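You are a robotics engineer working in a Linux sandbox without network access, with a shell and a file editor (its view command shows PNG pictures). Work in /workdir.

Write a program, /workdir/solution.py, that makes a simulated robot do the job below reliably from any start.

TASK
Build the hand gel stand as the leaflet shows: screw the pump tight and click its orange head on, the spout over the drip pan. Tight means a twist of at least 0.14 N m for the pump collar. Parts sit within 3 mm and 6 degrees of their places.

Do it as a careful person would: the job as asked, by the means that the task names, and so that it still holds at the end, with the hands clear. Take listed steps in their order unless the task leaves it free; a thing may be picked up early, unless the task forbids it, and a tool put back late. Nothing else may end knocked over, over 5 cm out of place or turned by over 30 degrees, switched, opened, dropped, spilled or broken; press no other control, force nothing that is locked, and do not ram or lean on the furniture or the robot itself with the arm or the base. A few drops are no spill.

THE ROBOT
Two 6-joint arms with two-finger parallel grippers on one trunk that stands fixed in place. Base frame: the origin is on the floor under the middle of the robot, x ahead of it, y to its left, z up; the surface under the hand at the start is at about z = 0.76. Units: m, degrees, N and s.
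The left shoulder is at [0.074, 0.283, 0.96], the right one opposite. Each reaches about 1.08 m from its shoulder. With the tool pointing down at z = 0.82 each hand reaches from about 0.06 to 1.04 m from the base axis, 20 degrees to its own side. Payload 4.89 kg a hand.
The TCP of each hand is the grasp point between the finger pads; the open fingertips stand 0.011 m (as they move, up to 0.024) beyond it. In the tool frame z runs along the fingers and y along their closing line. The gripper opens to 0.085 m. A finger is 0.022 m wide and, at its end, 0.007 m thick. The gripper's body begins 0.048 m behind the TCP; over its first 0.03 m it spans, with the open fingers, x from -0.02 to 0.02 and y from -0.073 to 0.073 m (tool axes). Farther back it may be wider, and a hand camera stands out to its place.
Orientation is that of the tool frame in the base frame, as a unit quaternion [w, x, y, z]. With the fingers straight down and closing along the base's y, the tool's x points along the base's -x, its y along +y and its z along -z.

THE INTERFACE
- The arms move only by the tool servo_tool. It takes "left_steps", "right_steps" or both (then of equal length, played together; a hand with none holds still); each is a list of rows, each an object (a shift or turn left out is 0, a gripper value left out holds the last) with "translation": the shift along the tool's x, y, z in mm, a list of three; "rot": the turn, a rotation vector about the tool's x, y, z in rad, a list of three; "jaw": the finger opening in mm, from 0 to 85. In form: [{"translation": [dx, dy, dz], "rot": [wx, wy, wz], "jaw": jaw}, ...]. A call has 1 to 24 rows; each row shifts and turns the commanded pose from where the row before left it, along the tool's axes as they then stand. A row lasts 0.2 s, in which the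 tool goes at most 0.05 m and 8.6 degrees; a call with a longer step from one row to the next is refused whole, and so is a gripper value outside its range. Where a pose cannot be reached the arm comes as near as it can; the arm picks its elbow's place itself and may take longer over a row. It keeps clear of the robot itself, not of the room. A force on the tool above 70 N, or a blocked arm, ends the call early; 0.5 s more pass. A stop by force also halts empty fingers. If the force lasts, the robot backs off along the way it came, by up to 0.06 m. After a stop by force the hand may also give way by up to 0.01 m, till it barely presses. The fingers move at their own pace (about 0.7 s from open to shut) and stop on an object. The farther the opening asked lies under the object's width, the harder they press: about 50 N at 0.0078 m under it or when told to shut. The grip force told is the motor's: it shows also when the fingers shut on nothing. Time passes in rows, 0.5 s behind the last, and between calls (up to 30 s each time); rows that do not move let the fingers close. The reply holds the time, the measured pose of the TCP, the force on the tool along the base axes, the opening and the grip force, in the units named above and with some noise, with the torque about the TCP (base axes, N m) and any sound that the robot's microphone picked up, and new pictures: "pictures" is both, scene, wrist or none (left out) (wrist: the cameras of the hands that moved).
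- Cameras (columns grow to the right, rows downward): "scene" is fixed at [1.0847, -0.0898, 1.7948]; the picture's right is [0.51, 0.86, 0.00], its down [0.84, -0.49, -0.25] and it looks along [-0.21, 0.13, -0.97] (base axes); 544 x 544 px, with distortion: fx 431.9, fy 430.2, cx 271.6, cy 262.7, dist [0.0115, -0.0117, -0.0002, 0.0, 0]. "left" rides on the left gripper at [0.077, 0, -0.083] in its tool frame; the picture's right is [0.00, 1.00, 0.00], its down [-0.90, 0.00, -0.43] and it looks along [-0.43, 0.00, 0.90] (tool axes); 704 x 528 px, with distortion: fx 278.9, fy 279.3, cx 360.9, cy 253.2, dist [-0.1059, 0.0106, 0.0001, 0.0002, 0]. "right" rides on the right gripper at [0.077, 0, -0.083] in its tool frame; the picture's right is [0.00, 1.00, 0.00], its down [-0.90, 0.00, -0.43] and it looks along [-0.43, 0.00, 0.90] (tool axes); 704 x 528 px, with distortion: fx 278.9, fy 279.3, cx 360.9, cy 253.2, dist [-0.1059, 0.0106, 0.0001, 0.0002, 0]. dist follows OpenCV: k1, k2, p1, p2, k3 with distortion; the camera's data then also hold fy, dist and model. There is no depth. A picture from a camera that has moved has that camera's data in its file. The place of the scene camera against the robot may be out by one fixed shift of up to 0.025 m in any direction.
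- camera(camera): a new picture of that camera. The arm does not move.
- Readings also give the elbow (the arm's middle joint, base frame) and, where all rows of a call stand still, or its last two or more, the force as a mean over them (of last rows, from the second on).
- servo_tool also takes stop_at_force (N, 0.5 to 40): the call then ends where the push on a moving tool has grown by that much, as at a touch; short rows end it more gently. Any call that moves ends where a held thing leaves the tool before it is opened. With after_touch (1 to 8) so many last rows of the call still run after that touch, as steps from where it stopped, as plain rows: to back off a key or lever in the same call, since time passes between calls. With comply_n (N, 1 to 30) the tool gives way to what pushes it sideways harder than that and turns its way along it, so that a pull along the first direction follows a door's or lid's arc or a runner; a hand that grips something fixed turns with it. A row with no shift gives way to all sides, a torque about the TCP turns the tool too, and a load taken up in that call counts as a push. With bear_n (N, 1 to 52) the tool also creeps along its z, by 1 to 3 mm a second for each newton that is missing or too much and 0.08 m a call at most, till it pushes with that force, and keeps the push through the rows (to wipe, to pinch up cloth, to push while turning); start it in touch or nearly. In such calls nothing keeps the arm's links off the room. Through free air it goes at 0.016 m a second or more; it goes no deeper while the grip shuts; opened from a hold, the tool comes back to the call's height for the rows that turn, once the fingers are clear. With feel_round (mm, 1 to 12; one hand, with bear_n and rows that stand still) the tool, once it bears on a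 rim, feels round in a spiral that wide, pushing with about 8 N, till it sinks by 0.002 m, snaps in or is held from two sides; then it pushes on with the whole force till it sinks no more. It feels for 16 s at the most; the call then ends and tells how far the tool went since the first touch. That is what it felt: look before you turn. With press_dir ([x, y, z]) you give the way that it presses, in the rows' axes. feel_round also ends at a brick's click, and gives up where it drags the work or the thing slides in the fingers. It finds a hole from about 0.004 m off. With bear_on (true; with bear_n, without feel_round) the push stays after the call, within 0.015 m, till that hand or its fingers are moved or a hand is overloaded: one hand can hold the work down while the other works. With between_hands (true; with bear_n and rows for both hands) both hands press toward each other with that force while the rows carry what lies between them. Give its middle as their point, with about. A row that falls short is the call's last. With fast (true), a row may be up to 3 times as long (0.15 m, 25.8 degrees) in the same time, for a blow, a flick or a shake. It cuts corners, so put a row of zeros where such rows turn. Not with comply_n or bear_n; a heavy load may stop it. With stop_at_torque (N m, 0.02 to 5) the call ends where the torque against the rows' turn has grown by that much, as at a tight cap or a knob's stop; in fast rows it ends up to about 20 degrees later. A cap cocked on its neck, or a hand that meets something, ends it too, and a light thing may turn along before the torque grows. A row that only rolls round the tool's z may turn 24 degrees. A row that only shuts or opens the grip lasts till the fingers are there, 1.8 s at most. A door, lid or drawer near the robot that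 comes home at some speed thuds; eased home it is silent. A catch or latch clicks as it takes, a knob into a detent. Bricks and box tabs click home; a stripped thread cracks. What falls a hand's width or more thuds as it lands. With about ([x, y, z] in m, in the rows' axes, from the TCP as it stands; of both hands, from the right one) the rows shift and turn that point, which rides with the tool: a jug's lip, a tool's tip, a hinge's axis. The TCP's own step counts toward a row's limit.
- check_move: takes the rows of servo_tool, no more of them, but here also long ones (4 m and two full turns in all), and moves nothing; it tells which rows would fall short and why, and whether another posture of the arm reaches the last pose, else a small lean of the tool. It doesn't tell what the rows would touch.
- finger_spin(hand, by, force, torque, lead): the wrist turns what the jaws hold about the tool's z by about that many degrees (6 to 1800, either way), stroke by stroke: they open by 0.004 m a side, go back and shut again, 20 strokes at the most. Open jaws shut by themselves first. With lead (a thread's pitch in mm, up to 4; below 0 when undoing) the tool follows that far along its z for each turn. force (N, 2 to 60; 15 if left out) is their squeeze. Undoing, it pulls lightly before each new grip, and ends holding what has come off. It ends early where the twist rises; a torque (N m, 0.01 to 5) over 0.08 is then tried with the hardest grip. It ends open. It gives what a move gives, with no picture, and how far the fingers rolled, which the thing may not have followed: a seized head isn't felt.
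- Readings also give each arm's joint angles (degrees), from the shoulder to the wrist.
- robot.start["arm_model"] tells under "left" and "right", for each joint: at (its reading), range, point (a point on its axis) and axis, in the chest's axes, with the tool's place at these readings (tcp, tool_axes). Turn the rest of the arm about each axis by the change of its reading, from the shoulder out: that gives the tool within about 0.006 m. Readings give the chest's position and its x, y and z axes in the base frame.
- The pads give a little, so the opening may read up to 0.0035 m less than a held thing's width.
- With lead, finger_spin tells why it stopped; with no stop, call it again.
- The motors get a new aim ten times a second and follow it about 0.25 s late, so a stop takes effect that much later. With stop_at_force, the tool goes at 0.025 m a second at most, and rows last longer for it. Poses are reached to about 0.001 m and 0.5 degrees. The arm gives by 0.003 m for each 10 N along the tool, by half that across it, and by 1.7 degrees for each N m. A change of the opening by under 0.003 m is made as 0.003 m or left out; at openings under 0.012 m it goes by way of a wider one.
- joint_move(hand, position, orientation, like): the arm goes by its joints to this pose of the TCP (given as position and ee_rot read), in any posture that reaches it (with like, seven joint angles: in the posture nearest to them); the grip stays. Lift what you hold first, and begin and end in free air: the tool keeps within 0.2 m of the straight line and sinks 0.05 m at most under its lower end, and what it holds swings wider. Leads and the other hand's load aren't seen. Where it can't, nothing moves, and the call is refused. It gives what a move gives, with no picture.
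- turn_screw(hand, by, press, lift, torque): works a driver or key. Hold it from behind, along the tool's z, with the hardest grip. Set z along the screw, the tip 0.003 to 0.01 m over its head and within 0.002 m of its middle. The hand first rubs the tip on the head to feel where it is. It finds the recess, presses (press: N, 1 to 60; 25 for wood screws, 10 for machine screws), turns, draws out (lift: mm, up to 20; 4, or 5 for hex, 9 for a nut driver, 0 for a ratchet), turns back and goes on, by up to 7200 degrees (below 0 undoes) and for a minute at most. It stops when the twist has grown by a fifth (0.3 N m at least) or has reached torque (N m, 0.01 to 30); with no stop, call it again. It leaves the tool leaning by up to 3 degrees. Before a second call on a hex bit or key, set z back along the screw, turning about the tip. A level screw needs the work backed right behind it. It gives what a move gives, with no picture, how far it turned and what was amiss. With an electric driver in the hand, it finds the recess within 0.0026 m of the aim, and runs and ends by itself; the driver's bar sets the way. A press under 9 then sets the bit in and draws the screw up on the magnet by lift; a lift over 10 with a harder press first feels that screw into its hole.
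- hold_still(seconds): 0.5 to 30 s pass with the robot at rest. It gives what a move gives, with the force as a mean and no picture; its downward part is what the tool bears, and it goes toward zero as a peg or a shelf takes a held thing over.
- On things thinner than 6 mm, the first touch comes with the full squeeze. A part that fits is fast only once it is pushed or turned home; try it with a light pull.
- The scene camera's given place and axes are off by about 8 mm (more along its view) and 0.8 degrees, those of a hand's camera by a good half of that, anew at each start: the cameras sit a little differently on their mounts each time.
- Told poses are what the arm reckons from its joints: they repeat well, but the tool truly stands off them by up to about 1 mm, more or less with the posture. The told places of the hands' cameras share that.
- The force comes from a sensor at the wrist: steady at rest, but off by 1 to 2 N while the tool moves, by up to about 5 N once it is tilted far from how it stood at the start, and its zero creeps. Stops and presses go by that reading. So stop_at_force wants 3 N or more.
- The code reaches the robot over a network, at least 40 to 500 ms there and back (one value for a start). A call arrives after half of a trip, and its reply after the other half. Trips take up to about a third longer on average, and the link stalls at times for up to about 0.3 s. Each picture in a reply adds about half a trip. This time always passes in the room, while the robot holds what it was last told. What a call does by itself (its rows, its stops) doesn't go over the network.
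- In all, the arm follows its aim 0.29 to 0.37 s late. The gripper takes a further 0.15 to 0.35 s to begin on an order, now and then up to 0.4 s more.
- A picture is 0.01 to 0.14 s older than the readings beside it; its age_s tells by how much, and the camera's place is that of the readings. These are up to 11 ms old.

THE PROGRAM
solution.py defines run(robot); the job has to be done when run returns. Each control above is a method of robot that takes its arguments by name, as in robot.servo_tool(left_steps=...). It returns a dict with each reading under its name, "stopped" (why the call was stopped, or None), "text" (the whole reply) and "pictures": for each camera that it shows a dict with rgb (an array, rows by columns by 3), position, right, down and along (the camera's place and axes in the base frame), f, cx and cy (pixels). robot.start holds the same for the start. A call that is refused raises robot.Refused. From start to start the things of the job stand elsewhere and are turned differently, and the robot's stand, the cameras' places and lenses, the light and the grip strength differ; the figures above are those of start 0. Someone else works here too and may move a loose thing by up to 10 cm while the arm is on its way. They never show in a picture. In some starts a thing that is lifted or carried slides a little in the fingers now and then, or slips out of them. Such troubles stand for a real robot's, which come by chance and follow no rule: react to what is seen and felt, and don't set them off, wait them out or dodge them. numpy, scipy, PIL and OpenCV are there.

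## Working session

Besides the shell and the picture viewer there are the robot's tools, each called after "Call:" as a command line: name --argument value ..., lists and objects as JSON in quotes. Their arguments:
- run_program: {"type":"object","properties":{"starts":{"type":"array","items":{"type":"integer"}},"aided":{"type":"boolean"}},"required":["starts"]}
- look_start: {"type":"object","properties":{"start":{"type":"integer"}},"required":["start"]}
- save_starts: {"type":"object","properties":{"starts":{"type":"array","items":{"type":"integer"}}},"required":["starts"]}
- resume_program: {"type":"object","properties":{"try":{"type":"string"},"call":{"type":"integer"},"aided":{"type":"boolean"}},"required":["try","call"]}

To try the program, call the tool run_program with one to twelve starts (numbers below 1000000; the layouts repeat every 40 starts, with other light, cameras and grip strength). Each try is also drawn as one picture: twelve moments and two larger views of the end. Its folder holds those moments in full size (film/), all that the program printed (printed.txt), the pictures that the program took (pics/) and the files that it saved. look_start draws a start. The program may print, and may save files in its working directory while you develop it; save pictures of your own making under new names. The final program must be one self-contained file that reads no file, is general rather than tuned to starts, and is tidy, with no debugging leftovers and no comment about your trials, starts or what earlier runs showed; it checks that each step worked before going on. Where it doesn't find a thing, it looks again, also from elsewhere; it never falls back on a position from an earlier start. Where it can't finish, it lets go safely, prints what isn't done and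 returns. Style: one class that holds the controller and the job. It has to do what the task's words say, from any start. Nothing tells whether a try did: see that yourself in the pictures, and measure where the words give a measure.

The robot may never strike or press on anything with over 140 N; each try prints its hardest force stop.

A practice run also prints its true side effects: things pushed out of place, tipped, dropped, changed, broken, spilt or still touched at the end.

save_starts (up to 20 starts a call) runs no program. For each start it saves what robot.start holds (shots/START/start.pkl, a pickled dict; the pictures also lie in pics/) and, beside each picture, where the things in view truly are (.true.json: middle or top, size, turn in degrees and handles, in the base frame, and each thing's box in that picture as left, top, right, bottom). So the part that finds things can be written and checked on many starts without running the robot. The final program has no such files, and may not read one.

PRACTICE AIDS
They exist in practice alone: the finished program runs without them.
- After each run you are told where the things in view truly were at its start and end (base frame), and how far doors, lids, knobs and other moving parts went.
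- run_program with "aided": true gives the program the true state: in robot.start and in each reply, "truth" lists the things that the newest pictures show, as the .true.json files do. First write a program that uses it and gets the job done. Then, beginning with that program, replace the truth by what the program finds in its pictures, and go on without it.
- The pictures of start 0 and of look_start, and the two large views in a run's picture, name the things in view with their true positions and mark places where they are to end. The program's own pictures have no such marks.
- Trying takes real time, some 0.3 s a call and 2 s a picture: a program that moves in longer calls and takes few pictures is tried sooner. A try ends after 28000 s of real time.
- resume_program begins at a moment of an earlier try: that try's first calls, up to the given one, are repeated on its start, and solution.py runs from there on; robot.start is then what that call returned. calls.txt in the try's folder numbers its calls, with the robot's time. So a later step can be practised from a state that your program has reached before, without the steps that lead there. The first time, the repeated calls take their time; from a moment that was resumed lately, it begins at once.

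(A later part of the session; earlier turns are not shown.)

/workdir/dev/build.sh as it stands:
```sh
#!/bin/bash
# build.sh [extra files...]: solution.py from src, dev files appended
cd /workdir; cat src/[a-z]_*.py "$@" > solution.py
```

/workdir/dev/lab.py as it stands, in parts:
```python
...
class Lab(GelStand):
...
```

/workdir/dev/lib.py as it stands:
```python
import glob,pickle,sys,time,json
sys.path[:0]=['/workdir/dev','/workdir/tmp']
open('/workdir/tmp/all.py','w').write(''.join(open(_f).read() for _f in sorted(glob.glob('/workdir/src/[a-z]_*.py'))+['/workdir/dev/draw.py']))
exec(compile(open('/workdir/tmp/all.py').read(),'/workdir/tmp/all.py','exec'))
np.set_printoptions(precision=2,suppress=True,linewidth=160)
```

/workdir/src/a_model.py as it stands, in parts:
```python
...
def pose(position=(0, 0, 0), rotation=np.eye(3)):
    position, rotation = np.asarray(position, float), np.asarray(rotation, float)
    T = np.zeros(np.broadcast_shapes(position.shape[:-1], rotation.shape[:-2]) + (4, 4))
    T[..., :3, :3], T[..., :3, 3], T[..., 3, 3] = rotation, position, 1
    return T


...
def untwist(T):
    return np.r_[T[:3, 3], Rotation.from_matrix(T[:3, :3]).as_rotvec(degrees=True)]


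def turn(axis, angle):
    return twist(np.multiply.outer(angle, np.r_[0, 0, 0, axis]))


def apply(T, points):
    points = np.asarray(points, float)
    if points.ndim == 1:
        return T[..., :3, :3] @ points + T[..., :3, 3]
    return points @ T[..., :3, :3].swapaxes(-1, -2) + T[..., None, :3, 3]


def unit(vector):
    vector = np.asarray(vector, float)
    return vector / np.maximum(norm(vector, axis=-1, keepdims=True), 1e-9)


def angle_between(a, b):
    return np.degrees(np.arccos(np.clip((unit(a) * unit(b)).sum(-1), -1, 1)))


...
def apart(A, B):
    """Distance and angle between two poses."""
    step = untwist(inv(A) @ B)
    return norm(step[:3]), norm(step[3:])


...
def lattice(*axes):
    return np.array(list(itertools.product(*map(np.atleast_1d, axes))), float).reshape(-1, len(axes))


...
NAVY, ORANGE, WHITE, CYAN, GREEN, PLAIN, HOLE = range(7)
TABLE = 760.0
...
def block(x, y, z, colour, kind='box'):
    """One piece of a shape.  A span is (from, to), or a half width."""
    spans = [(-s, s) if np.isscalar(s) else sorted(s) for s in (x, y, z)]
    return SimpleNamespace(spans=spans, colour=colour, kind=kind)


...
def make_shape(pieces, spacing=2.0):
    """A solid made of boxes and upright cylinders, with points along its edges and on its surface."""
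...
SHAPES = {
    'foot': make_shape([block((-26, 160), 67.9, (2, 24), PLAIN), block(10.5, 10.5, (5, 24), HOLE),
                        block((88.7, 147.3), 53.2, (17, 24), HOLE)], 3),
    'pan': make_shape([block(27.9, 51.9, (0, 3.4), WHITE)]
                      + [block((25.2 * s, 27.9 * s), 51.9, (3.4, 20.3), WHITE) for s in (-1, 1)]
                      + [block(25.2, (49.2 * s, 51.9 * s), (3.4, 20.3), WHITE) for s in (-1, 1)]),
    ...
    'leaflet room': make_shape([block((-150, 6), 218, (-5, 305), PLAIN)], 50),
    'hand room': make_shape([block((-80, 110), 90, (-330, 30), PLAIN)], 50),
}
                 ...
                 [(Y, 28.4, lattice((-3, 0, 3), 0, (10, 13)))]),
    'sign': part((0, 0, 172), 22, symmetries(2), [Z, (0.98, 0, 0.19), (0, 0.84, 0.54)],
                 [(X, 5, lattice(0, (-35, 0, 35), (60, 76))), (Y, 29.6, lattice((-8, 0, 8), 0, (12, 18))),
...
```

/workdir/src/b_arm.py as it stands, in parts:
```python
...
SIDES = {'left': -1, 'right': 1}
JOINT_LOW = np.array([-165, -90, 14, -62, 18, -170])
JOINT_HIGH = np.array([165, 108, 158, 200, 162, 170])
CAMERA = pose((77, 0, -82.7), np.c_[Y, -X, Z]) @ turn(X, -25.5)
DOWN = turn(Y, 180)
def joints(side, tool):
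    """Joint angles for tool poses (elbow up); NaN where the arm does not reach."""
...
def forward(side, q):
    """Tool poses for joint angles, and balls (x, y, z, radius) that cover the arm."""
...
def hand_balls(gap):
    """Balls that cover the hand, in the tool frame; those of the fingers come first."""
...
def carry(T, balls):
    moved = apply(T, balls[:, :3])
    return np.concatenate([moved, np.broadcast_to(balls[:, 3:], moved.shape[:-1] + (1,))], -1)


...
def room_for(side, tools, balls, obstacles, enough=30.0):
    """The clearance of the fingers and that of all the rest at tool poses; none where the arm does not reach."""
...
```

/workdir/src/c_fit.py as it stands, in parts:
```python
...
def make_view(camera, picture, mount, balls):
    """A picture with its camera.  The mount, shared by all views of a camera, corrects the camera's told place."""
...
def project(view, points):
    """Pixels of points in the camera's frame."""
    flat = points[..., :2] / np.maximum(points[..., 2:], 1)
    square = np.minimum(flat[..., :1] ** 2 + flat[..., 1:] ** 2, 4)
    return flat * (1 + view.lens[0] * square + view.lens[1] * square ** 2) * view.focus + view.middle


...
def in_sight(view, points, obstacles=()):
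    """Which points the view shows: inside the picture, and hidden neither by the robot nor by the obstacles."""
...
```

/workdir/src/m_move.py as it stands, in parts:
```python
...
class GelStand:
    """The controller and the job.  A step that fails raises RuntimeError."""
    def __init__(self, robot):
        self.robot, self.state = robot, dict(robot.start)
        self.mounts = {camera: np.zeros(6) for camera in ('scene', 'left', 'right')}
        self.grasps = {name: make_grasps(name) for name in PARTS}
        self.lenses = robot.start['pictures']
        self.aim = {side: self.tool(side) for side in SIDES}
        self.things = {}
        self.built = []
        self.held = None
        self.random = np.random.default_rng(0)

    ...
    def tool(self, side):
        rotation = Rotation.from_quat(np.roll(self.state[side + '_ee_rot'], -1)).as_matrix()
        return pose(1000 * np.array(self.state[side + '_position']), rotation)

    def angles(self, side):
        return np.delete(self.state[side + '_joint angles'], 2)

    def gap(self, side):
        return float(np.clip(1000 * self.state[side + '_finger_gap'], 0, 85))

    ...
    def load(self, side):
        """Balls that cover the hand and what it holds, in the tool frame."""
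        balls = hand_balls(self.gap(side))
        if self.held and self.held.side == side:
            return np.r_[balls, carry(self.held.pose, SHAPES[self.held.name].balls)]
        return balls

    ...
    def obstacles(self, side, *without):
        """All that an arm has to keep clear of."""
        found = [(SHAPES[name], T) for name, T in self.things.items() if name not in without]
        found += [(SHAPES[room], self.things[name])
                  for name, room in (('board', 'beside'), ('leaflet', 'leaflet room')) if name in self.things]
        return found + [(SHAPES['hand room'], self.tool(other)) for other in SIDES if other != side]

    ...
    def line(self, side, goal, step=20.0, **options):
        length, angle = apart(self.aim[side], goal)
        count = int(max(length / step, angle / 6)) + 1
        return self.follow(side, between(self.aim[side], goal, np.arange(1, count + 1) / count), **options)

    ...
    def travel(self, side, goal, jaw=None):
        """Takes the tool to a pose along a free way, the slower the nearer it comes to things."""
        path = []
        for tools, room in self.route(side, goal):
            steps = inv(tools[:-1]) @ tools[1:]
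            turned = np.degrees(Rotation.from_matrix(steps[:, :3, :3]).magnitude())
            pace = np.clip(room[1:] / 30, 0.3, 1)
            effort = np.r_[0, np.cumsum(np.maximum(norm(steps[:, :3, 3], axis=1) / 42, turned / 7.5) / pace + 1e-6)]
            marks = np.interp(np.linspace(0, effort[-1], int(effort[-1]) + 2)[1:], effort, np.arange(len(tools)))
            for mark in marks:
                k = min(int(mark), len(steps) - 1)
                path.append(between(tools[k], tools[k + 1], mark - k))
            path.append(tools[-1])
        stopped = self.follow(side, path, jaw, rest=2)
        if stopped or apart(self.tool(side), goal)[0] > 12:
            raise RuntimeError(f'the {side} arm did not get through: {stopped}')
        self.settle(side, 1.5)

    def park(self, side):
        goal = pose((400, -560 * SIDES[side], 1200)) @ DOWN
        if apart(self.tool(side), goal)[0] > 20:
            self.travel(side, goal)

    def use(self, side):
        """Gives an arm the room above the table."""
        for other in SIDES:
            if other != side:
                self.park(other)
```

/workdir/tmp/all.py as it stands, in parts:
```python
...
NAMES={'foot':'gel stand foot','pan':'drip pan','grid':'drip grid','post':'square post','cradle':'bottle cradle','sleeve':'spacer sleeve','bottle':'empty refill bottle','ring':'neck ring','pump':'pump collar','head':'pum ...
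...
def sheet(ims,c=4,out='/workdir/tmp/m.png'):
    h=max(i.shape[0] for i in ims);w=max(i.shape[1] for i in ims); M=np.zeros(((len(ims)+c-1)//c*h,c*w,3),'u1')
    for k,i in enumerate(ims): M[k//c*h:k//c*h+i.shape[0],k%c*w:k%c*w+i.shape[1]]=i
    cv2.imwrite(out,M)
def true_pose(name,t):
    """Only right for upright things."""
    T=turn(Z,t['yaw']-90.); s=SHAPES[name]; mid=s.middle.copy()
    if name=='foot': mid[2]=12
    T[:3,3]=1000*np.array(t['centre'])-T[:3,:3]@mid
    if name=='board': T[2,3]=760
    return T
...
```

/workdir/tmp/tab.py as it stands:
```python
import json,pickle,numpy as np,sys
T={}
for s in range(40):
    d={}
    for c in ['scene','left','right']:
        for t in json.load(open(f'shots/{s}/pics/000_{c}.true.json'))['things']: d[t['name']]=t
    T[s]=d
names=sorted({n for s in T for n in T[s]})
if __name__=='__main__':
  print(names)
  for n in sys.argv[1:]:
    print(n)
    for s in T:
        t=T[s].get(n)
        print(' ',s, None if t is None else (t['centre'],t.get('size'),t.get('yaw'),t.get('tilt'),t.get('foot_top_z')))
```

```bash
cd /workdir && cat runs/024_start16/printed.txt | head -80 | cut -c1-300
```

```text
  push d [-0.08  0.19  9.53  0.11 -0.2   0.03] F [-0.29  0.31  6.05] M [-0.02, 0.01, -0.01] gap 28.8 17.7  
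  push d [ 0.12  0.19  8.63 -0.   -0.31  0.03] F [-0.7   0.18  9.33] M [-0.11, -0.02, -0.01] gap 28.8 17.7  
  push d [ 0.12  0.49  7.43 -0.   -0.31  0.03] F [-1.3  -0.12 12.08] M [-0.11, -0.02, -0.01] gap 28.8 17.6  
  relax d [ 0.12  0.49  7.53  0.11 -0.08  0.03] F [-0.33  0.47  1.05] M [-0.06, -0.04, -0.01] gap 28.8 18.0  
  touch d [-0.46  0.26  1.32  0.12 -0.06  0.01] F [0.3 0.8 1.3] M [-0.11, 0.03, -0.02] gap 0.0 27.1 stopped in row 8 (right hand): the force on the tool changed 
  push d [-0.36  0.46  1.12  0.01 -0.29  0.01] F [-0.65  0.2   7.86] M [-0.04, 0.01, -0.02] gap 0.0 27.0  
  push d [-0.16  0.86  0.82  0.12 -0.4   0.01] F [-1.51 -0.14 14.69] M [-0.12, 0.05, -0.01] gap 0.0 26.4  
  push d [ 0.14  0.86  0.12  0.12 -0.52  0.01] F [-1.72 -0.26 19.87] M [-0.11, 0.11, -0.02] gap 0.0 26.9  
  push d [-0.26  0.36 -3.48  0.24 -0.63  0.01] F [-1.47  0.28 21.91] M [-0.09, 0.04, -0.02] gap 0.0 26.8  
HEARD snap
  push d [-0.06  0.56 -4.68  0.24 -0.63  0.01] F [-1.86  0.19 25.92] M [-0.02, 0.06, -0.02] gap 0.0 26.9  
  push d [ 0.14  0.66 -4.88  0.35 -0.75  0.01] F [-2.71 -0.28 33.66] M [-0.09, 0.07, -0.03] gap 0.0 26.7  
  push d [ 0.44  0.86 -4.98  0.35 -0.86  0.01] F [-3.66 -0.83 41.01] M [-0.13, 0.08, -0.03] gap 0.0 27.1  
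  push d [ 1.04  0.96 -5.08  0.35 -0.97  0.01] F [-4.4  -1.23 46.94] M [-0.16, 0.1, -0.02] gap 0.0 26.8  
  push d [ 0.94  0.66 -5.28  0.58 -1.2   0.01] F [-3.49 -0.23 54.17] M [-0.11, 0.23, -0.02] gap 0.0 26.8  
locate head 0.81 423 [ 0.  -0.4 -1.4] tilt 0.36 z 920.41
  CHECK head [-1.44 -2.02 -0.34  0.29  0.22 -0.33]
MARK set_head call 564 t 1156.2
locate sign 0.84 1066 [-0.  -0.4 -0.5] tilt 0.34 z 771.02
leg sign right True 5.0 [   0.      0.     76.95  127.28 -127.28    0.  ]
  at d [-0.39  0.32  0.26  0.43 -0.28  0.02] F [-0.05  0.62  0.5 ] M [-0.14, -0.02, -0.01] gap 20.9 0.0  
  lifted d [-0.99  0.42 -0.04  0.41 -0.16  0.02] F [-0.22  0.61 -0.4 ] M [-0.11, -0.03, -0.04] gap 4.8 34.3  
  hand 0.68 353 vs nominal [-0.45 -0.1   0.35 -0.18 -0.51  0.03] vs last [-0.17  0.32  0.09 -0.5  -0.9   0.01]
True
  mate post 0.77 180 moved [-0.45  0.66 -0.   -0.02  0.29 -0.17] vs seat [-1.73  0.55 -0.22  0.18  0.33  0.11]
  again 0.74 345 vs nominal [-0.37  0.23  0.49  0.04 -0.62  0.25] vs last [ 0.08  0.33  0.14  0.22 -0.12  0.21]
  above d [-0.66  0.06  3.86  0.17 -0.06  0.06] F [-0.39  0.46 -0.03] M [-0.08, -0.1, -0.01] gap 4.8 34.1  
MARK above_sign call 586 t 1192.8
  enter d [-0.38  0.13 13.56  0.17 -0.06  0.06] F [-0.34  0.51 -0.07] M [-0.05, -0.09, -0.01] gap 4.8 34.1  
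  home d [-0.98 -0.27  1.06  0.33 -0.06  0.06] F [0.  0.5 1.3] M [-0.03, -0.01, -0.02] gap 4.8 34.1 stopped in row 17 (right hand): the force on the tool change 
None
  push d [-1.08 -0.17  0.96  0.33 -0.06  0.14] F [-0.23  0.41  4.13] M [-0.06, -0.02, -0.02] gap 4.8 34.1  
None
  push d [-1.08 -0.17  0.96  0.33 -0.06  0.14] F [-0.32  0.32  7.75] M [-0.07, -0.01, -0.02] gap 4.8 34.6  
None
  push d [-0.78 -0.37  0.96  0.33 -0.06  0.14] F [-0.28  0.36 11.33] M [-0.14, 0.13, -0.02] gap 4.8 33.8  
None
  push d [-0.98 -0.27  0.96  0.33 -0.22  0.14] F [-0.36  0.22 14.96] M [-0.07, 0.13, -0.02] gap 4.8 34.3  
None
  relax d [-1.48 -0.67  1.06  0.33 -0.06  0.14] F [0.01 0.63 0.99] M [-0.02, -0.04, -0.03] gap 4.8 34.4  
locate sign 0.76 1128 [-0.5  0.  -0.3] tilt 0.82 z 944.27
  CHECK sign [-0.9   0.36  1.54  0.09  0.84  0.46]
MARK set_sign call 601 t 1226.8
```

View /workdir/runs/024_start16/film.png

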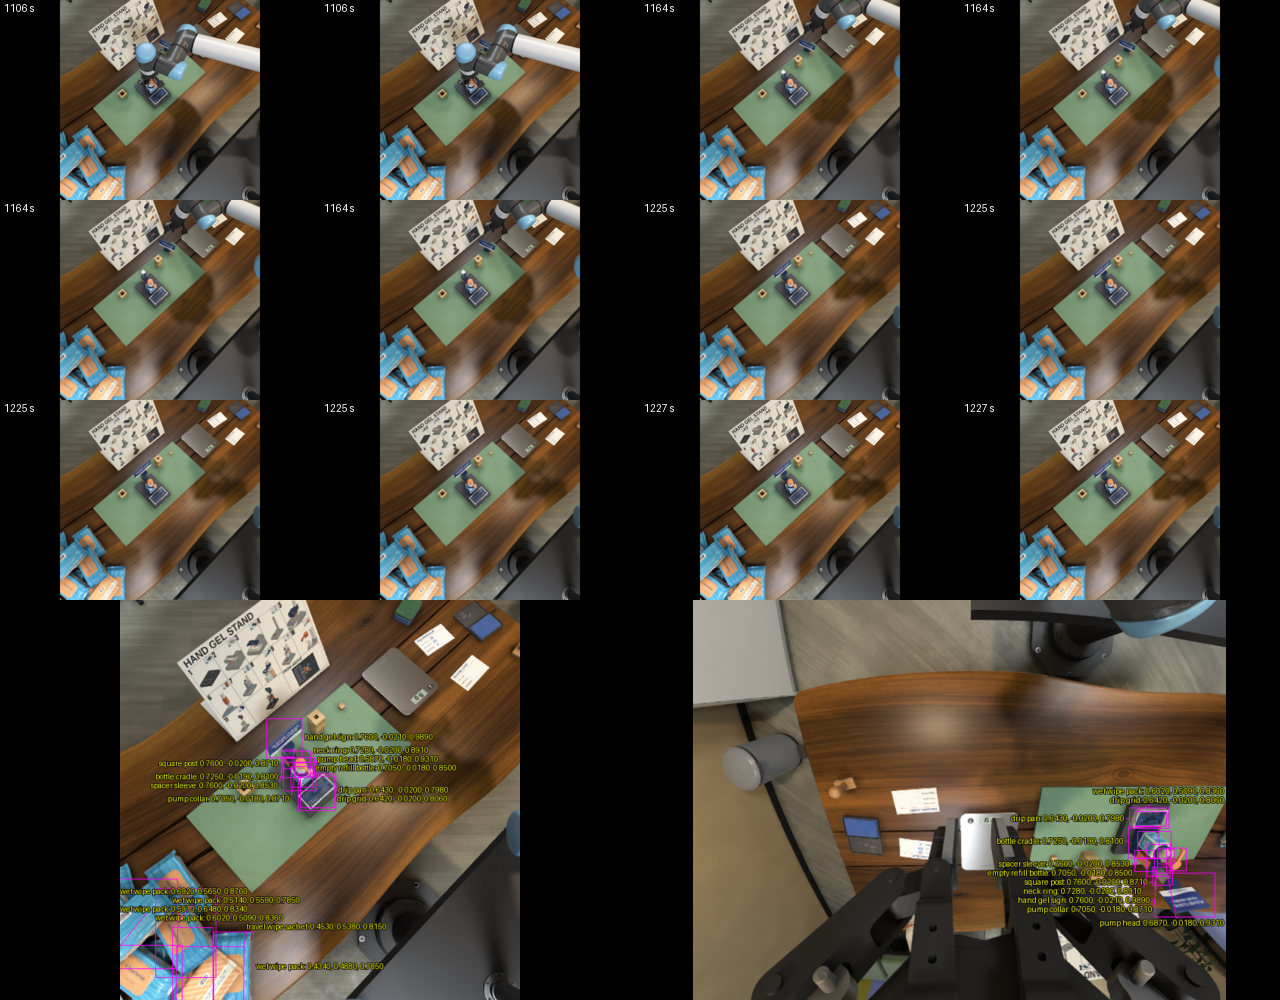

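```bash
cd /workdir && rm dev/resume.txt
sed -i 's/part((0, 0, 172), 22/part((0, 0, 173.6), 22/' src/a_model.py
cat > tmp/t4.py <<'EOF'
exec(open('/workdir/dev/lib.py').read())
from tab import T
rows={n:[] for n in NAMES}
for s in range(40):
    b=T[s].get(NAMES['board']); B=true_pose('board',b)
    print(s,'board',B[:2,3],b['yaw'],end=' | ')
    d=pickle.load(open(f'shots/{s}/start.pkl','rb')); p=d['pictures']['scene']; print(np.round(p['position'],2),np.round(p['along'],2),round(p['f']),p['rgb'].shape, np.round(d['left_position'],2),np.round(d['right_position'],2))
    for n in NAMES:
        if NAMES[n] in T[s]: rows[n].append(apply(inv(B),1000*np.array(T[s][NAMES[n]]['centre'])))
for n,r in rows.items():
    r=np.array(r); print(n,len(r),r.min(0),r.max(0),'off board',((abs(r[:,0])>154)|(abs(r[:,1])>340)).sum())
ims=[cv2.resize(pickle.load(open(f'shots/{s}/start.pkl','rb'))['pictures']['scene']['rgb'][...,::-1],(250,250),interpolation=cv2.INTER_AREA) for s in range(40)]
sheet(ims,8)
EOF
python tmp/t4.py
```

```text
0 board [790.  70.] 90.0 | [ 1.08 -0.09  1.79] [-0.21  0.13 -0.97] 432 (544, 544, 3) [0.7  0.35 1.03] [ 0.63 -0.26  1.12]Traceback (most recent call last):
  File "/workdir/tmp/t4.py", line 5, in <module>
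    b=T[s].get(NAMES['board']); B=true_pose('board',b)
                                  ~~~~~~~~~^^^^^^^^^^^
  File "/workdir/tmp/all.py", line 859, in true_pose
    T=turn(Z,t['yaw']-90.); s=SHAPES[name]; mid=s.middle.copy()
             ~^^^^^^^
TypeError: 'NoneType' object is not subscriptable
```

View /workdir/tmp/m.png

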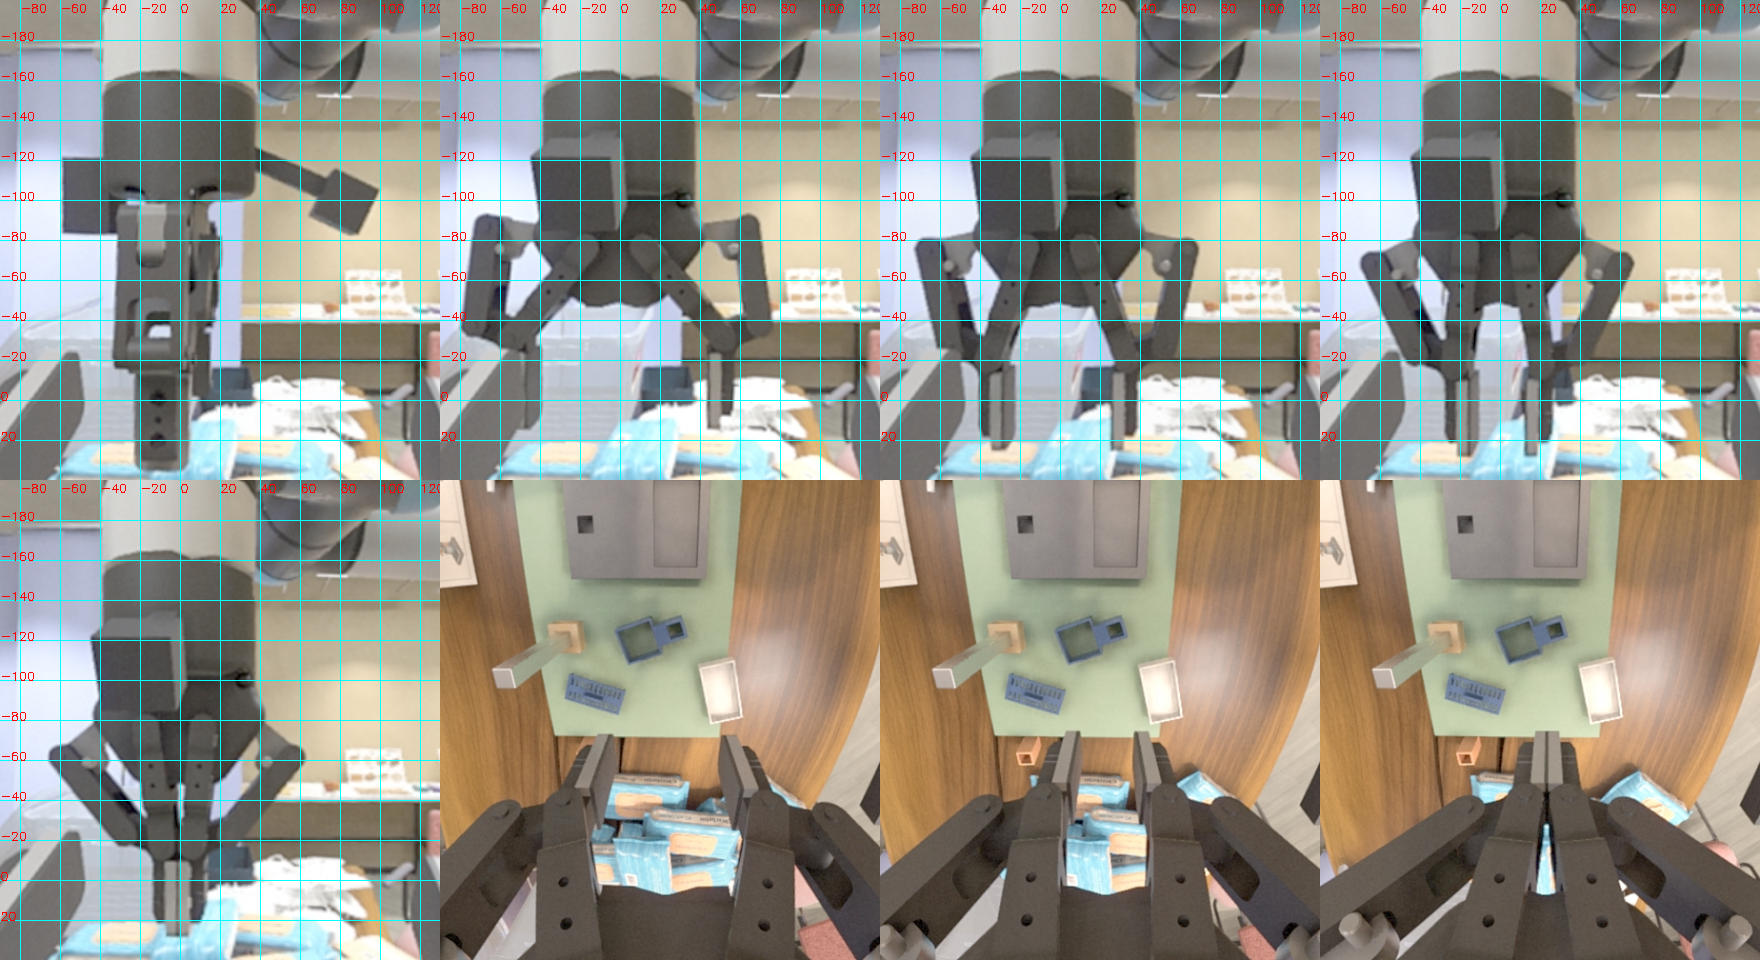

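```bash
cd /workdir && cat tmp/tab.py; cat > tmp/t4.py <<'EOF'
exec(open('/workdir/dev/lib.py').read())
from tab import T
rows={n:[] for n in NAMES}
for s in range(40):
    b=T[s].get(NAMES['board']); f=T[s].get(NAMES['foot'])
    d=pickle.load(open(f'shots/{s}/start.pkl','rb')); p=d['pictures']['scene']
    if not b and not f: print(s,'none'); continue
    B=true_pose('board',b) if b else true_pose('foot',f)@pose((50,0,-10.5))
    print(s,B[:2,3].round(),(b or f)['yaw'],np.round(p['position'],2),np.round(p['along'],2),round(p['f']),p['rgb'].shape[:2])
    for n in NAMES:
        if NAMES[n] in T[s]: rows[n].append(apply(inv(B),1000*np.array(T[s][NAMES[n]]['centre'])))
for n,r in rows.items():
    r=np.array(r); print(n,len(r),r.min(0).round(),r.max(0).round(),'off board',((abs(r[:,0])>154)|(abs(r[:,1])>340)).sum())
ims=[cv2.resize(pickle.load(open(f'shots/{s}/start.pkl','rb'))['pictures']['scene']['rgb'][...,::-1],(250,250),interpolation=cv2.INTER_AREA) for s in range(40)]
sheet(ims,8)
EOF
python tmp/t4.py
```

```text
import json,pickle,numpy as np,sys
T={}
for s in range(40):
    d={}
    for c in ['scene','left','right']:
        for t in json.load(open(f'shots/{s}/pics/000_{c}.true.json'))['things']: d[t['name']]=t
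    T[s]=d
names=sorted({n for s in T for n in T[s]})
if __name__=='__main__':
  print(names)
  for n in sys.argv[1:]:
    print(n)
    for s in T:
        t=T[s].get(n)
        print(' ',s, None if t is None else (t['centre'],t.get('size'),t.get('yaw'),t.get('tilt'),t.get('foot_top_z')))
0 [790.  70.] 90.0 [ 1.08 -0.09  1.79] [-0.21  0.13 -0.97] 432 (544, 544)
1 none
2 none
3 [760.  30.] -90.0 [ 0.32 -0.25  2.07] [ 0.28  0.22 -0.94] 701 (544, 544)
4 [710. -20.] -90.0 [0.33 0.17 1.72] [ 0.27 -0.18 -0.95] 464 (544, 544)
5 [660. -70.] -90.0 [ 0.4  -0.07  1.82] [ 0.19  0.04 -0.98] 567 (544, 544)
6 [ 710. -120.] -90.0 [ 0.35 -0.01  2.14] [ 0.21 -0.04 -0.98] 749 (544, 544)
7 [760.  30.] -90.0 [0.46 0.12 1.86] [ 0.19 -0.11 -0.98] 487 (544, 544)
8 [740.  20.] 90.0 [ 1.42 -0.81  1.68] [-0.49  0.62 -0.62] 725 (544, 544)
9 none
10 [740. -30.] 90.0 [ 0.99 -0.18  1.79] [-0.2   0.16 -0.97] 538 (544, 544)
11 none
12 [790.  70.] 90.0 [1.   0.32 1.75] [-0.2  -0.21 -0.96] 462 (544, 544)
13 [660.  30.] -90.0 [0.28 0.17 1.73] [ 0.3  -0.15 -0.94] 455 (544, 544)
14 none
15 none
16 [710. -20.] -90.0 [0.44 0.17 1.81] [ 0.2  -0.18 -0.96] 467 (544, 544)
17 [740. -30.] 90.0 [ 1.  -0.   1.8] [-0.15 -0.06 -0.99] 490 (544, 544)
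18 [790. -30.] 90.0 [1.11 0.02 1.84] [-0.27 -0.03 -0.96] 486 (544, 544)
19 [790.  20.] 90.0 [ 1.04 -0.19  1.8 ] [-0.24  0.15 -0.96] 428 (544, 544)
20 [740. -30.] 90.0 [1.15 0.12 1.78] [-0.34 -0.15 -0.93] 467 (544, 544)
21 none
22 [710. -20.] -90.0 [ 0.35 -0.69  1.39] [ 0.35  0.76 -0.55] 489 (544, 544)
23 [710. -20.] -90.0 [0.3  0.01 1.73] [ 0.32 -0.   -0.95] 463 (544, 544)
24 [ 740. -130.] 90.0 [ 0.97 -0.2   1.79] [-0.17  0.1  -0.98] 453 (544, 544)
25 [790. -80.] 90.0 [ 1.04 -0.1   1.83] [-0.23 -0.   -0.97] 464 (544, 544)
26 [840.  70.] 90.0 [1.1  0.2  1.76] [-0.25 -0.19 -0.95] 436 (544, 544)
27 [760.  30.] -90.0 [0.57 0.09 1.79] [ 0.17 -0.02 -0.98] 481 (544, 544)
28 none
29 [ 740. -130.] 90.0 [ 1.29 -0.1   2.16] [-0.35  0.   -0.94] 736 (544, 544)
30 [740. -30.] 90.0 [ 1.09 -0.18  1.74] [-0.34  0.18 -0.92] 474 (544, 544)
31 [ 790. -130.] 90.0 [ 1.15 -0.09  1.7 ] [-0.37 -0.11 -0.92] 510 (544, 544)
32 [740. -30.] 90.0 [ 1.15 -0.12  1.8 ] [-0.33  0.08 -0.94] 502 (544, 544)
33 none
34 [810. -20.] -90.0 [ 0.47 -0.15  1.76] [ 0.27  0.12 -0.95] 561 (544, 544)
35 [660. -70.] -90.0 [ 0.41 -0.02  1.85] [ 0.12  0.   -0.99] 455 (544, 544)
36 [660.  30.] -90.0 [0.39 0.07 1.75] [ 0.22 -0.07 -0.97] 516 (544, 544)
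37 [ 740. -130.] 90.0 [ 0.94 -0.17  1.83] [-0.16  0.02 -0.99] 474 (544, 544)
38 none
39 [790. -30.] 90.0 [1.07 0.26 1.75] [-0.24 -0.27 -0.93] 462 (544, 544)
foot 29 [17. -0. 22.] [17.  0. 23.] off board 0
pan 30 [  27. -316.   10.] [213.  21.  21.] off board 14
grid 30 [-173. -360.   20.] [  14. -170.   25.] off board 8
post 30 [ -95. -150.  106.] [ -95. -150.  106.] off board 0
cradle 30 [  26. -355.   14.] [215.  96.  26.] off board 15
sleeve 30 [-202. -396.   14.] [   8. -128.   39.] off board 10
bottle 30 [-212.  112.   24.] [ 20. 422.  66.] off board 6
ring 30 [14. -6. 10.] [200. 330.  21.] off board 7
pump 30 [-215. -165.   16.] [-21. 257.  28.] off board 14
head 30 [  28. -127.    9.] [203. 343.  20.] off board 15
sign 30 [-240.  -73.   11.] [ -7. 268.  56.] off board 7
board 27 [ 0.  0. 48.] [ 0.  0. 48.] off board 0
leaflet 17 [-345.  -72.  133.] [-298.  135.  133.] off board 17
```

View /workdir/tmp/m.png

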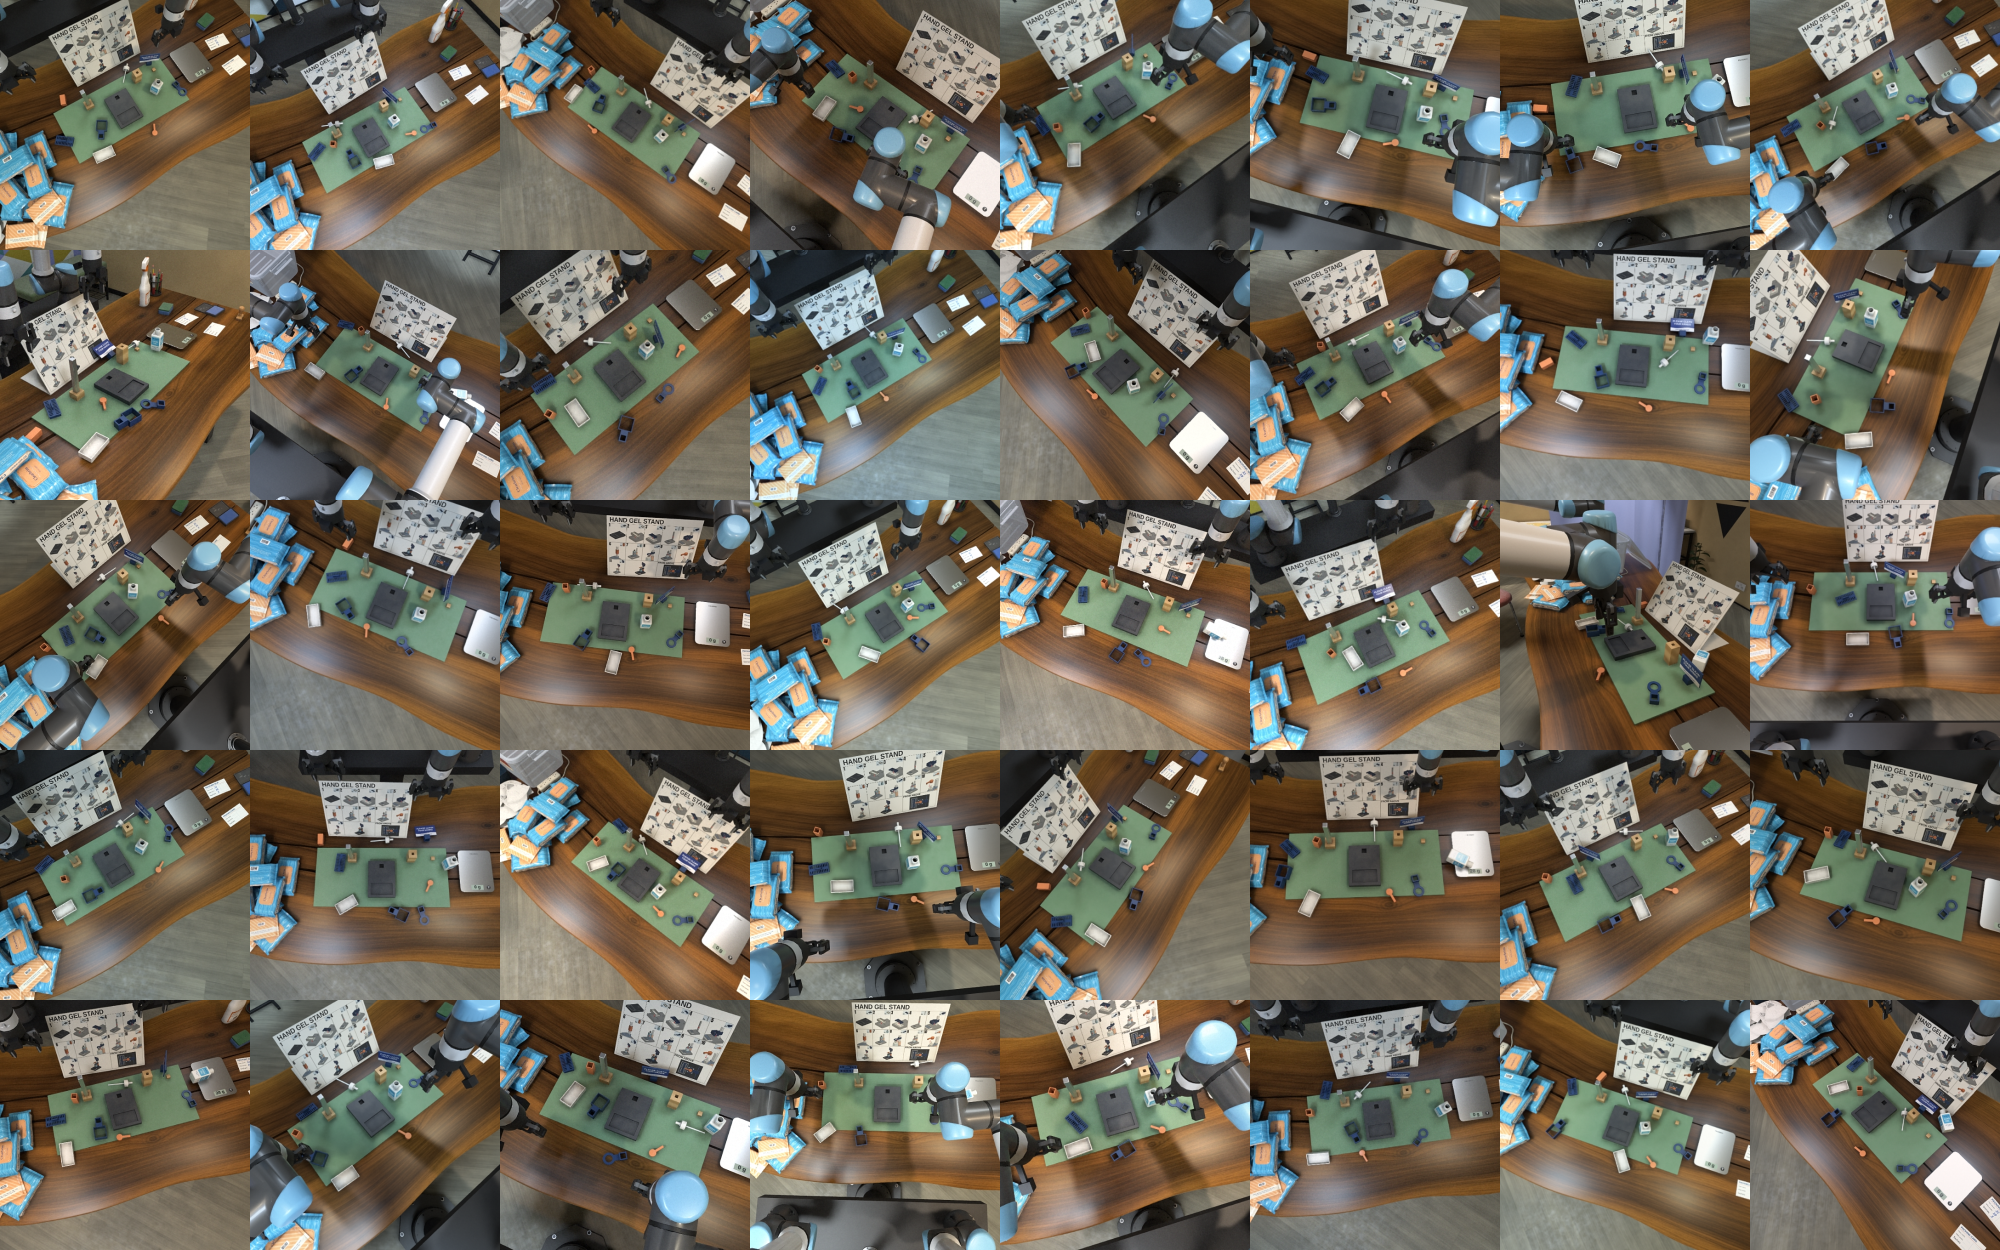

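```bash
cd /workdir && cp -r src tmp/src_ctx2 && cat > src/n_look.py <<'EOF'

    # -------------------------------------------------------------------------------------------------- looking
    def view_of(self, camera, picture):
        balls = [np.r_[carry(self.tool(side), hand_balls(self.gap(side))),
                       forward(side, self.angles(side))[1]] for side in SIDES]
        return make_view(camera, picture, self.mounts[camera], np.concatenate(balls))

    def look(self, camera):
        return self.view_of(camera, self.robot.camera(camera=camera)['pictures'][camera])

    def best_view(self, side, tools, points, taken):
        """Of these tool poses the one that best shows the points, and from a side that they were not seen from."""
        balls, scenery = self.load(side), self.scenery()
        tools = tools[tools[:, 2, 2] < -0.1]
        room = room_for(side, tools, balls, self.obstacles(side)).min(1)
        tools = tools[room > min(20, max(room.max(initial=0) - 3, 4))]
        if not len(tools):
            return None
        cameras = tools @ CAMERA
        ways = cameras[:, None, :3, 3] - points
        worth, ways = 1 / norm(ways, axis=2), unit(ways)
        ease = np.exp(-abs((joints(side, tools) - self.angles(side)) * (1, 1, 1, 1, 1, 0.5)).max(1) / 400
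                      - (angle_between(tools[:, :3, 2], -Z) / 100) ** 2)
        for view in taken:
            aside = norm(ways - unit(view.told[:3, 3] - points), axis=2)
            worth *= np.where(in_sight(view, points, scenery), np.clip(aside, 0.15, 0.75), 1)
            ease *= np.where(view.camera == side, 0.9 + 0.1 * norm(cameras[:, :3, 0] - view.told[:3, 0], axis=1), 1)
        view = self.view_of(side, self.lenses[side])
        pixels = project(view, apply(inv(cameras), points)) - view.middle
        order = np.argsort(-ease * (worth * (abs(pixels + (0, 95)) < (270, 135)).all(2)).sum(1))[:40]
        merits = []
        for k in order:
            view.told, view.balls = cameras[k], carry(tools[k], balls)
            merits.append(ease[k] * worth[k] @ in_sight(view, points, scenery))
        return tools[order[np.argmax(merits)]] if max(merits) > 0 else None

    def photograph(self, side, tools, points, count, taken=()):
        """Takes pictures of the points from several of these tool poses."""
        self.use(side)
        points, views = points[::len(points) // 250 + 1], list(taken)
        for _ in range(count):
            goal = self.best_view(side, tools, points, views)
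            if goal is not None:
                self.travel(side, goal)
                views.append(self.look(side))
        return views

    def scan(self, points, count, distance, views=()):
        """Takes pictures of a stretch of the table with both hands."""
        for side in SIDES:
            tools = around(points[self.random.integers(0, len(points), 24)], distance)
            views = self.photograph(side, tools[self.random.integers(0, len(tools), 4000)], points, count, views)
        return views

    def inspect(self, side, name, count, distances=(190, 250), taken=()):
        """Takes close pictures of a thing from several sides."""
        shape, T = SHAPES[name], self.things[name]
        tools = np.concatenate([around([apply(T, shape.middle)], distance) for distance in distances])
        return self.photograph(side, tools, apply(T, shape.skin + shape.normal), count, taken)
EOF
cat >> src/b_arm.py <<'EOF'


def around(points, distance):
    """Tool poses from which a hand's camera looks at one of the points."""
    ways = [DOWN] + [turn(Z, a) @ turn(Y, tilt) @ DOWN for tilt in (25, 45, 60) for a in range(0, 360, 30)]
    cameras = (np.array(ways)[:, None] @ turn(Z, np.arange(0, 360, 45.0))).reshape(-1, 4, 4)
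    return (pose(points)[:, None] @ cameras @ pose(-distance * Z) @ turn(X, -16) @ inv(CAMERA)).reshape(-1, 4, 4)
EOF
python - <<'EOF'
s=open('src/a_model.py').read()
s=s.replace("""    'hand room':""","""    'unseen room': make_shape([block((330, 1500), 1500, (-500, 0), PLAIN)], 400),
    'hand room':""")
open('src/a_model.py','w').write(s)
s=open('src/m_move.py').read()
s=s.replace("""        return found + [(SHAPES['hand room'], self.tool(other))""","""        found += [(SHAPES['unseen room'], pose(self.unseen * Z))] if self.unseen else []
        return found + [(SHAPES['hand room'], self.tool(other))""")
s=s.replace("""        self.built = []
""","""        self.unseen = 1030.0
        self.built = []
""")
open('src/m_move.py','w').write(s)
EOF
cat > dev/x1.py <<'EOF'
def pack(v):
    d=dict(vars(v)); d['image']=v.image.astype('u1'); d['colours']=None; d['balls']=v.balls.astype('f4'); return d
def run(robot):
    J=Lab(robot); t0=time.process_time()
    for side in SIDES: J.line(side,pose(60*Z)@J.aim[side])
    for side in SIDES: J.park(side)
    views=[J.look('scene')]
    views+=J.scan(lattice(np.arange(400,1101,50),np.arange(-560,561,70),TABLE+20),7,440)
    pickle.dump(dict(views=[pack(v) for v in views],truth=J.robot.truth),open('survey.pkl','wb'))
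    print('cpu',time.process_time()-t0,'calls',J.robot.n,len(J.robot.truth))
    sheet([cv2.resize(v.image[...,::-1].astype('u1'),None,fx=.6,fy=.6,interpolation=cv2.INTER_AREA) for v in views],4,'dbg0.png')
    for v in views: print(v.camera,v.told[:3,3].round(),v.told[:3,2].round(2))
EOF
dev/build.sh dev/draw.py dev/lab.py dev/x1.py
```

```text
(no output)
```

Call:
run_program --starts '[1]' --aided true

```text
start 1: the program crashed; ended at 38 s after 16 calls; force stops 0; side effects: none; picture: runs/025_start1/film.png
truly, at the start (base frame, m): drip pan middle [1.005, 0.014, 0.779], turned 75.0 degrees; drip grid middle [0.778, -0.27, 0.785], turned -66.0 degrees; square post middle [0.745, -0.13, 0.866], turned 90.0 degrees; bottle cradle middle [0.91, -0.12, 0.786], turned 90.0 degrees; spacer sleeve middle [0.793, -0.172, 0.799], turned -31.0 degrees; empty refill bottle middle [0.85, 0.17, 0.826], turned 94.0 degrees; neck ring middle [0.971, 0.329, 0.781], turned -7.0 degrees; hand gel sign middle [0.711, 0.232, 0.816], turned 13.0 degrees; pump collar middle [0.685, -0.129, 0.788], turned -106.0 degrees; pump head middle [0.952, 0.223, 0.78], turned -22.0 degrees; gel stand leaflet middle [0.499, 0.084, 0.893], turned 94.0 degrees
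truly, at the end (base frame, m): drip pan middle [1.005, 0.014, 0.779], turned 75.0 degrees; drip grid middle [0.778, -0.27, 0.785], turned -66.0 degrees; square post middle [0.745, -0.13, 0.866], turned 90.0 degrees; bottle cradle middle [0.91, -0.12, 0.786], turned 90.0 degrees; spacer sleeve middle [0.793, -0.172, 0.799], turned -31.0 degrees; empty refill bottle middle [0.85, 0.17, 0.826], turned 94.0 degrees; neck ring middle [0.971, 0.329, 0.781], turned -7.0 degrees; hand gel sign middle [0.711, 0.232, 0.816], turned 13.0 degrees; pump collar middle [0.685, -0.129, 0.788], turned -106.0 degrees; pump head middle [0.952, 0.223, 0.78], turned -22.0 degrees
truly, parts that move: kitchen scale tare button slides from 0 (shut) to 2 (open) mm: -0 at the start, -0 to -0 on the way, -0 at the end
Traceback (most recent call last):
  File "solution.py", line 991, in run
    views+=J.scan(lattice(np.arange(400,1101,50),np.arange(-560,561,70),TABLE+20),7,440)
           ~~~~~~^^^^^^^^^^^^^^^^^^^^^^^^^^^^^^^^^^^^^^^^^^^^^^^^^^^^^^^^^^^^^^^^^^^^^^^
  File "solution.py", line 768, in scan
    views = self.photograph(side, tools[self.random.integers(0, len(tools), 4000)], points, count, views)
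  File "solution.py", line 760, in photograph
    self.travel(side, goal)
    ~~~~~~~~~~~^^^^^^^^^^^^
  File "solution.py", line 704, in travel
    raise RuntimeError(f'the {side} arm did not get through: {stopped}')
RuntimeError: the left arm did not get through: None
```

```bash
ls /workdir/runs | tail -2
```

```text
024_start16
025_start1
```

```bash
cd /workdir && cat >> dev/lab.py <<'EOF'
def _travel(s,side,goal,jaw=None):
    q0=s.angles(side)
    try: GelStand.travel(s,side,goal,jaw)
    except RuntimeError as e:
        print('TRAVEL FAIL',e,'from',q0,'want',joints(side,goal),'got',s.angles(side),'goal',goal[:3,3],'off',untwist(inv(goal)@s.tool(side)),'|',s.state['text'][-330:].replace('\n',' | ')); raise
Lab.travel=_travel
EOF
dev/build.sh dev/draw.py dev/lab.py dev/x1.py; cat runs/025_start1/calls.txt
```

```text
1 2.8 s servo_tool
2 4.8 s servo_tool
3 8.0 s servo_tool
4 11.2 s servo_tool
5 11.4 s camera
6 15.5 s servo_tool
7 15.6 s camera
8 20.1 s servo_tool
9 20.2 s camera
10 25.9 s servo_tool
11 27.4 s servo_tool
12 27.5 s camera
13 33.2 s servo_tool
14 34.8 s servo_tool
15 34.9 s camera
16 38.2 s servo_tool
```

Call:
run_program --starts '[1]' --aided true

```text
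start 1: the program crashed; ended at 38 s after 16 calls; force stops 0; side effects: none; picture: runs/026_start1/film.png
truly, at the start (base frame, m): drip pan middle [1.005, 0.014, 0.779], turned 75.0 degrees; drip grid middle [0.778, -0.27, 0.785], turned -66.0 degrees; square post middle [0.745, -0.13, 0.866], turned 90.0 degrees; bottle cradle middle [0.91, -0.12, 0.786], turned 90.0 degrees; spacer sleeve middle [0.793, -0.172, 0.799], turned -31.0 degrees; empty refill bottle middle [0.85, 0.17, 0.826], turned 94.0 degrees; neck ring middle [0.971, 0.329, 0.781], turned -7.0 degrees; hand gel sign middle [0.711, 0.232, 0.816], turned 13.0 degrees; pump collar middle [0.685, -0.129, 0.788], turned -106.0 degrees; pump head middle [0.952, 0.223, 0.78], turned -22.0 degrees; gel stand leaflet middle [0.499, 0.084, 0.893], turned 94.0 degrees
truly, at the end (base frame, m): drip pan middle [1.005, 0.014, 0.779], turned 75.0 degrees; drip grid middle [0.778, -0.27, 0.785], turned -66.0 degrees; square post middle [0.745, -0.13, 0.866], turned 90.0 degrees; bottle cradle middle [0.91, -0.12, 0.786], turned 90.0 degrees; spacer sleeve middle [0.793, -0.172, 0.799], turned -31.0 degrees; empty refill bottle middle [0.85, 0.17, 0.826], turned 94.0 degrees; neck ring middle [0.971, 0.329, 0.781], turned -7.0 degrees; hand gel sign middle [0.711, 0.232, 0.816], turned 13.0 degrees; pump collar middle [0.685, -0.129, 0.788], turned -106.0 degrees; pump head middle [0.952, 0.223, 0.78], turned -22.0 degrees
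truly, parts that move: kitchen scale tare button slides from 0 (shut) to 2 (open) mm: -0 at the start, -0 to -0 on the way, -0 at the end
TRAVEL FAIL the left arm did not get through: None from [ 43.7 -27.7 135.  134.6 113.7  38. ] want [ 68.76  36.62  56.85 112.3  109.19 153.44] got [ 64.7  26.2  69.6 115.8 110.1 134.5] goal [ 303.89 -357.71 1093.33] off [-75.25 -40.1  -26.6    1.78  -1.44  14.9 ] | 1] | right_finger_gap: 0.0851 | right_finger_force: 0.1 | right_joint angles: [-43.7, -19.3, 0.0, 97.4, 78.0, 90.0, -43.7] | right_elbow: [-0.0371, -0.3181, 1.3611] | left joints allow a turn about the tool's z of: [300.0, -40.0] | chest position: [0.0002, -0.0001, 0.96] | chest axes: [[1.0, -0.0001, 0.0], [0.0001, 1.0, 0.0], [0.0, 0.0, 1.0]]
Traceback (most recent call last):
  File "solution.py", line 997, in run
    views+=J.scan(lattice(np.arange(400,1101,50),np.arange(-560,561,70),TABLE+20),7,440)
           ~~~~~~^^^^^^^^^^^^^^^^^^^^^^^^^^^^^^^^^^^^^^^^^^^^^^^^^^^^^^^^^^^^^^^^^^^^^^^
  File "solution.py", line 768, in scan
    views = self.photograph(side, tools[self.random.integers(0, len(tools), 4000)], points, count, views)
  File "solution.py", line 760, in photograph
    self.travel(side, goal)
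    ~~~~~~~~~~~^^^^^^^^^^^^
  File "solution.py", line 986, in _travel
    try: GelStand.travel(s,side,goal,jaw)
         ~~~~~~~~~~~~~~~^^^^^^^^^^^^^^^^^
  File "solution.py", line 704, in travel
    raise RuntimeError(f'the {side} arm did not get through: {stopped}')
RuntimeError: the left arm did not get through: None
```

```bash
cd /workdir && python - <<'EOF'
s=open('src/b_arm.py').read()
s=s.replace("JOINT_LOW = np.array([-165, -90, 14, -62, 18, -170])","JOINT_LOW = np.array([-75, -40, 14, -62, 18, -170])")
s=s.replace("JOINT_HIGH = np.array([165, 108, 158, 200, 162, 170])","JOINT_HIGH = np.array([50, 108, 152, 200, 162, 170])")
open('src/b_arm.py','w').write(s)
s=open('src/m_move.py').read()
s=s.replace("""        if stopped or apart(self.tool(side), goal)[0] > 12:
            raise""","""        if stopped or max(apart(self.tool(side), goal)) > 12:
            self.aim[side] = self.tool(side)
            raise""")
open('src/m_move.py','w').write(s)
EOF
dev/build.sh dev/draw.py dev/lab.py dev/x1.py
```

```text
(no output)
```

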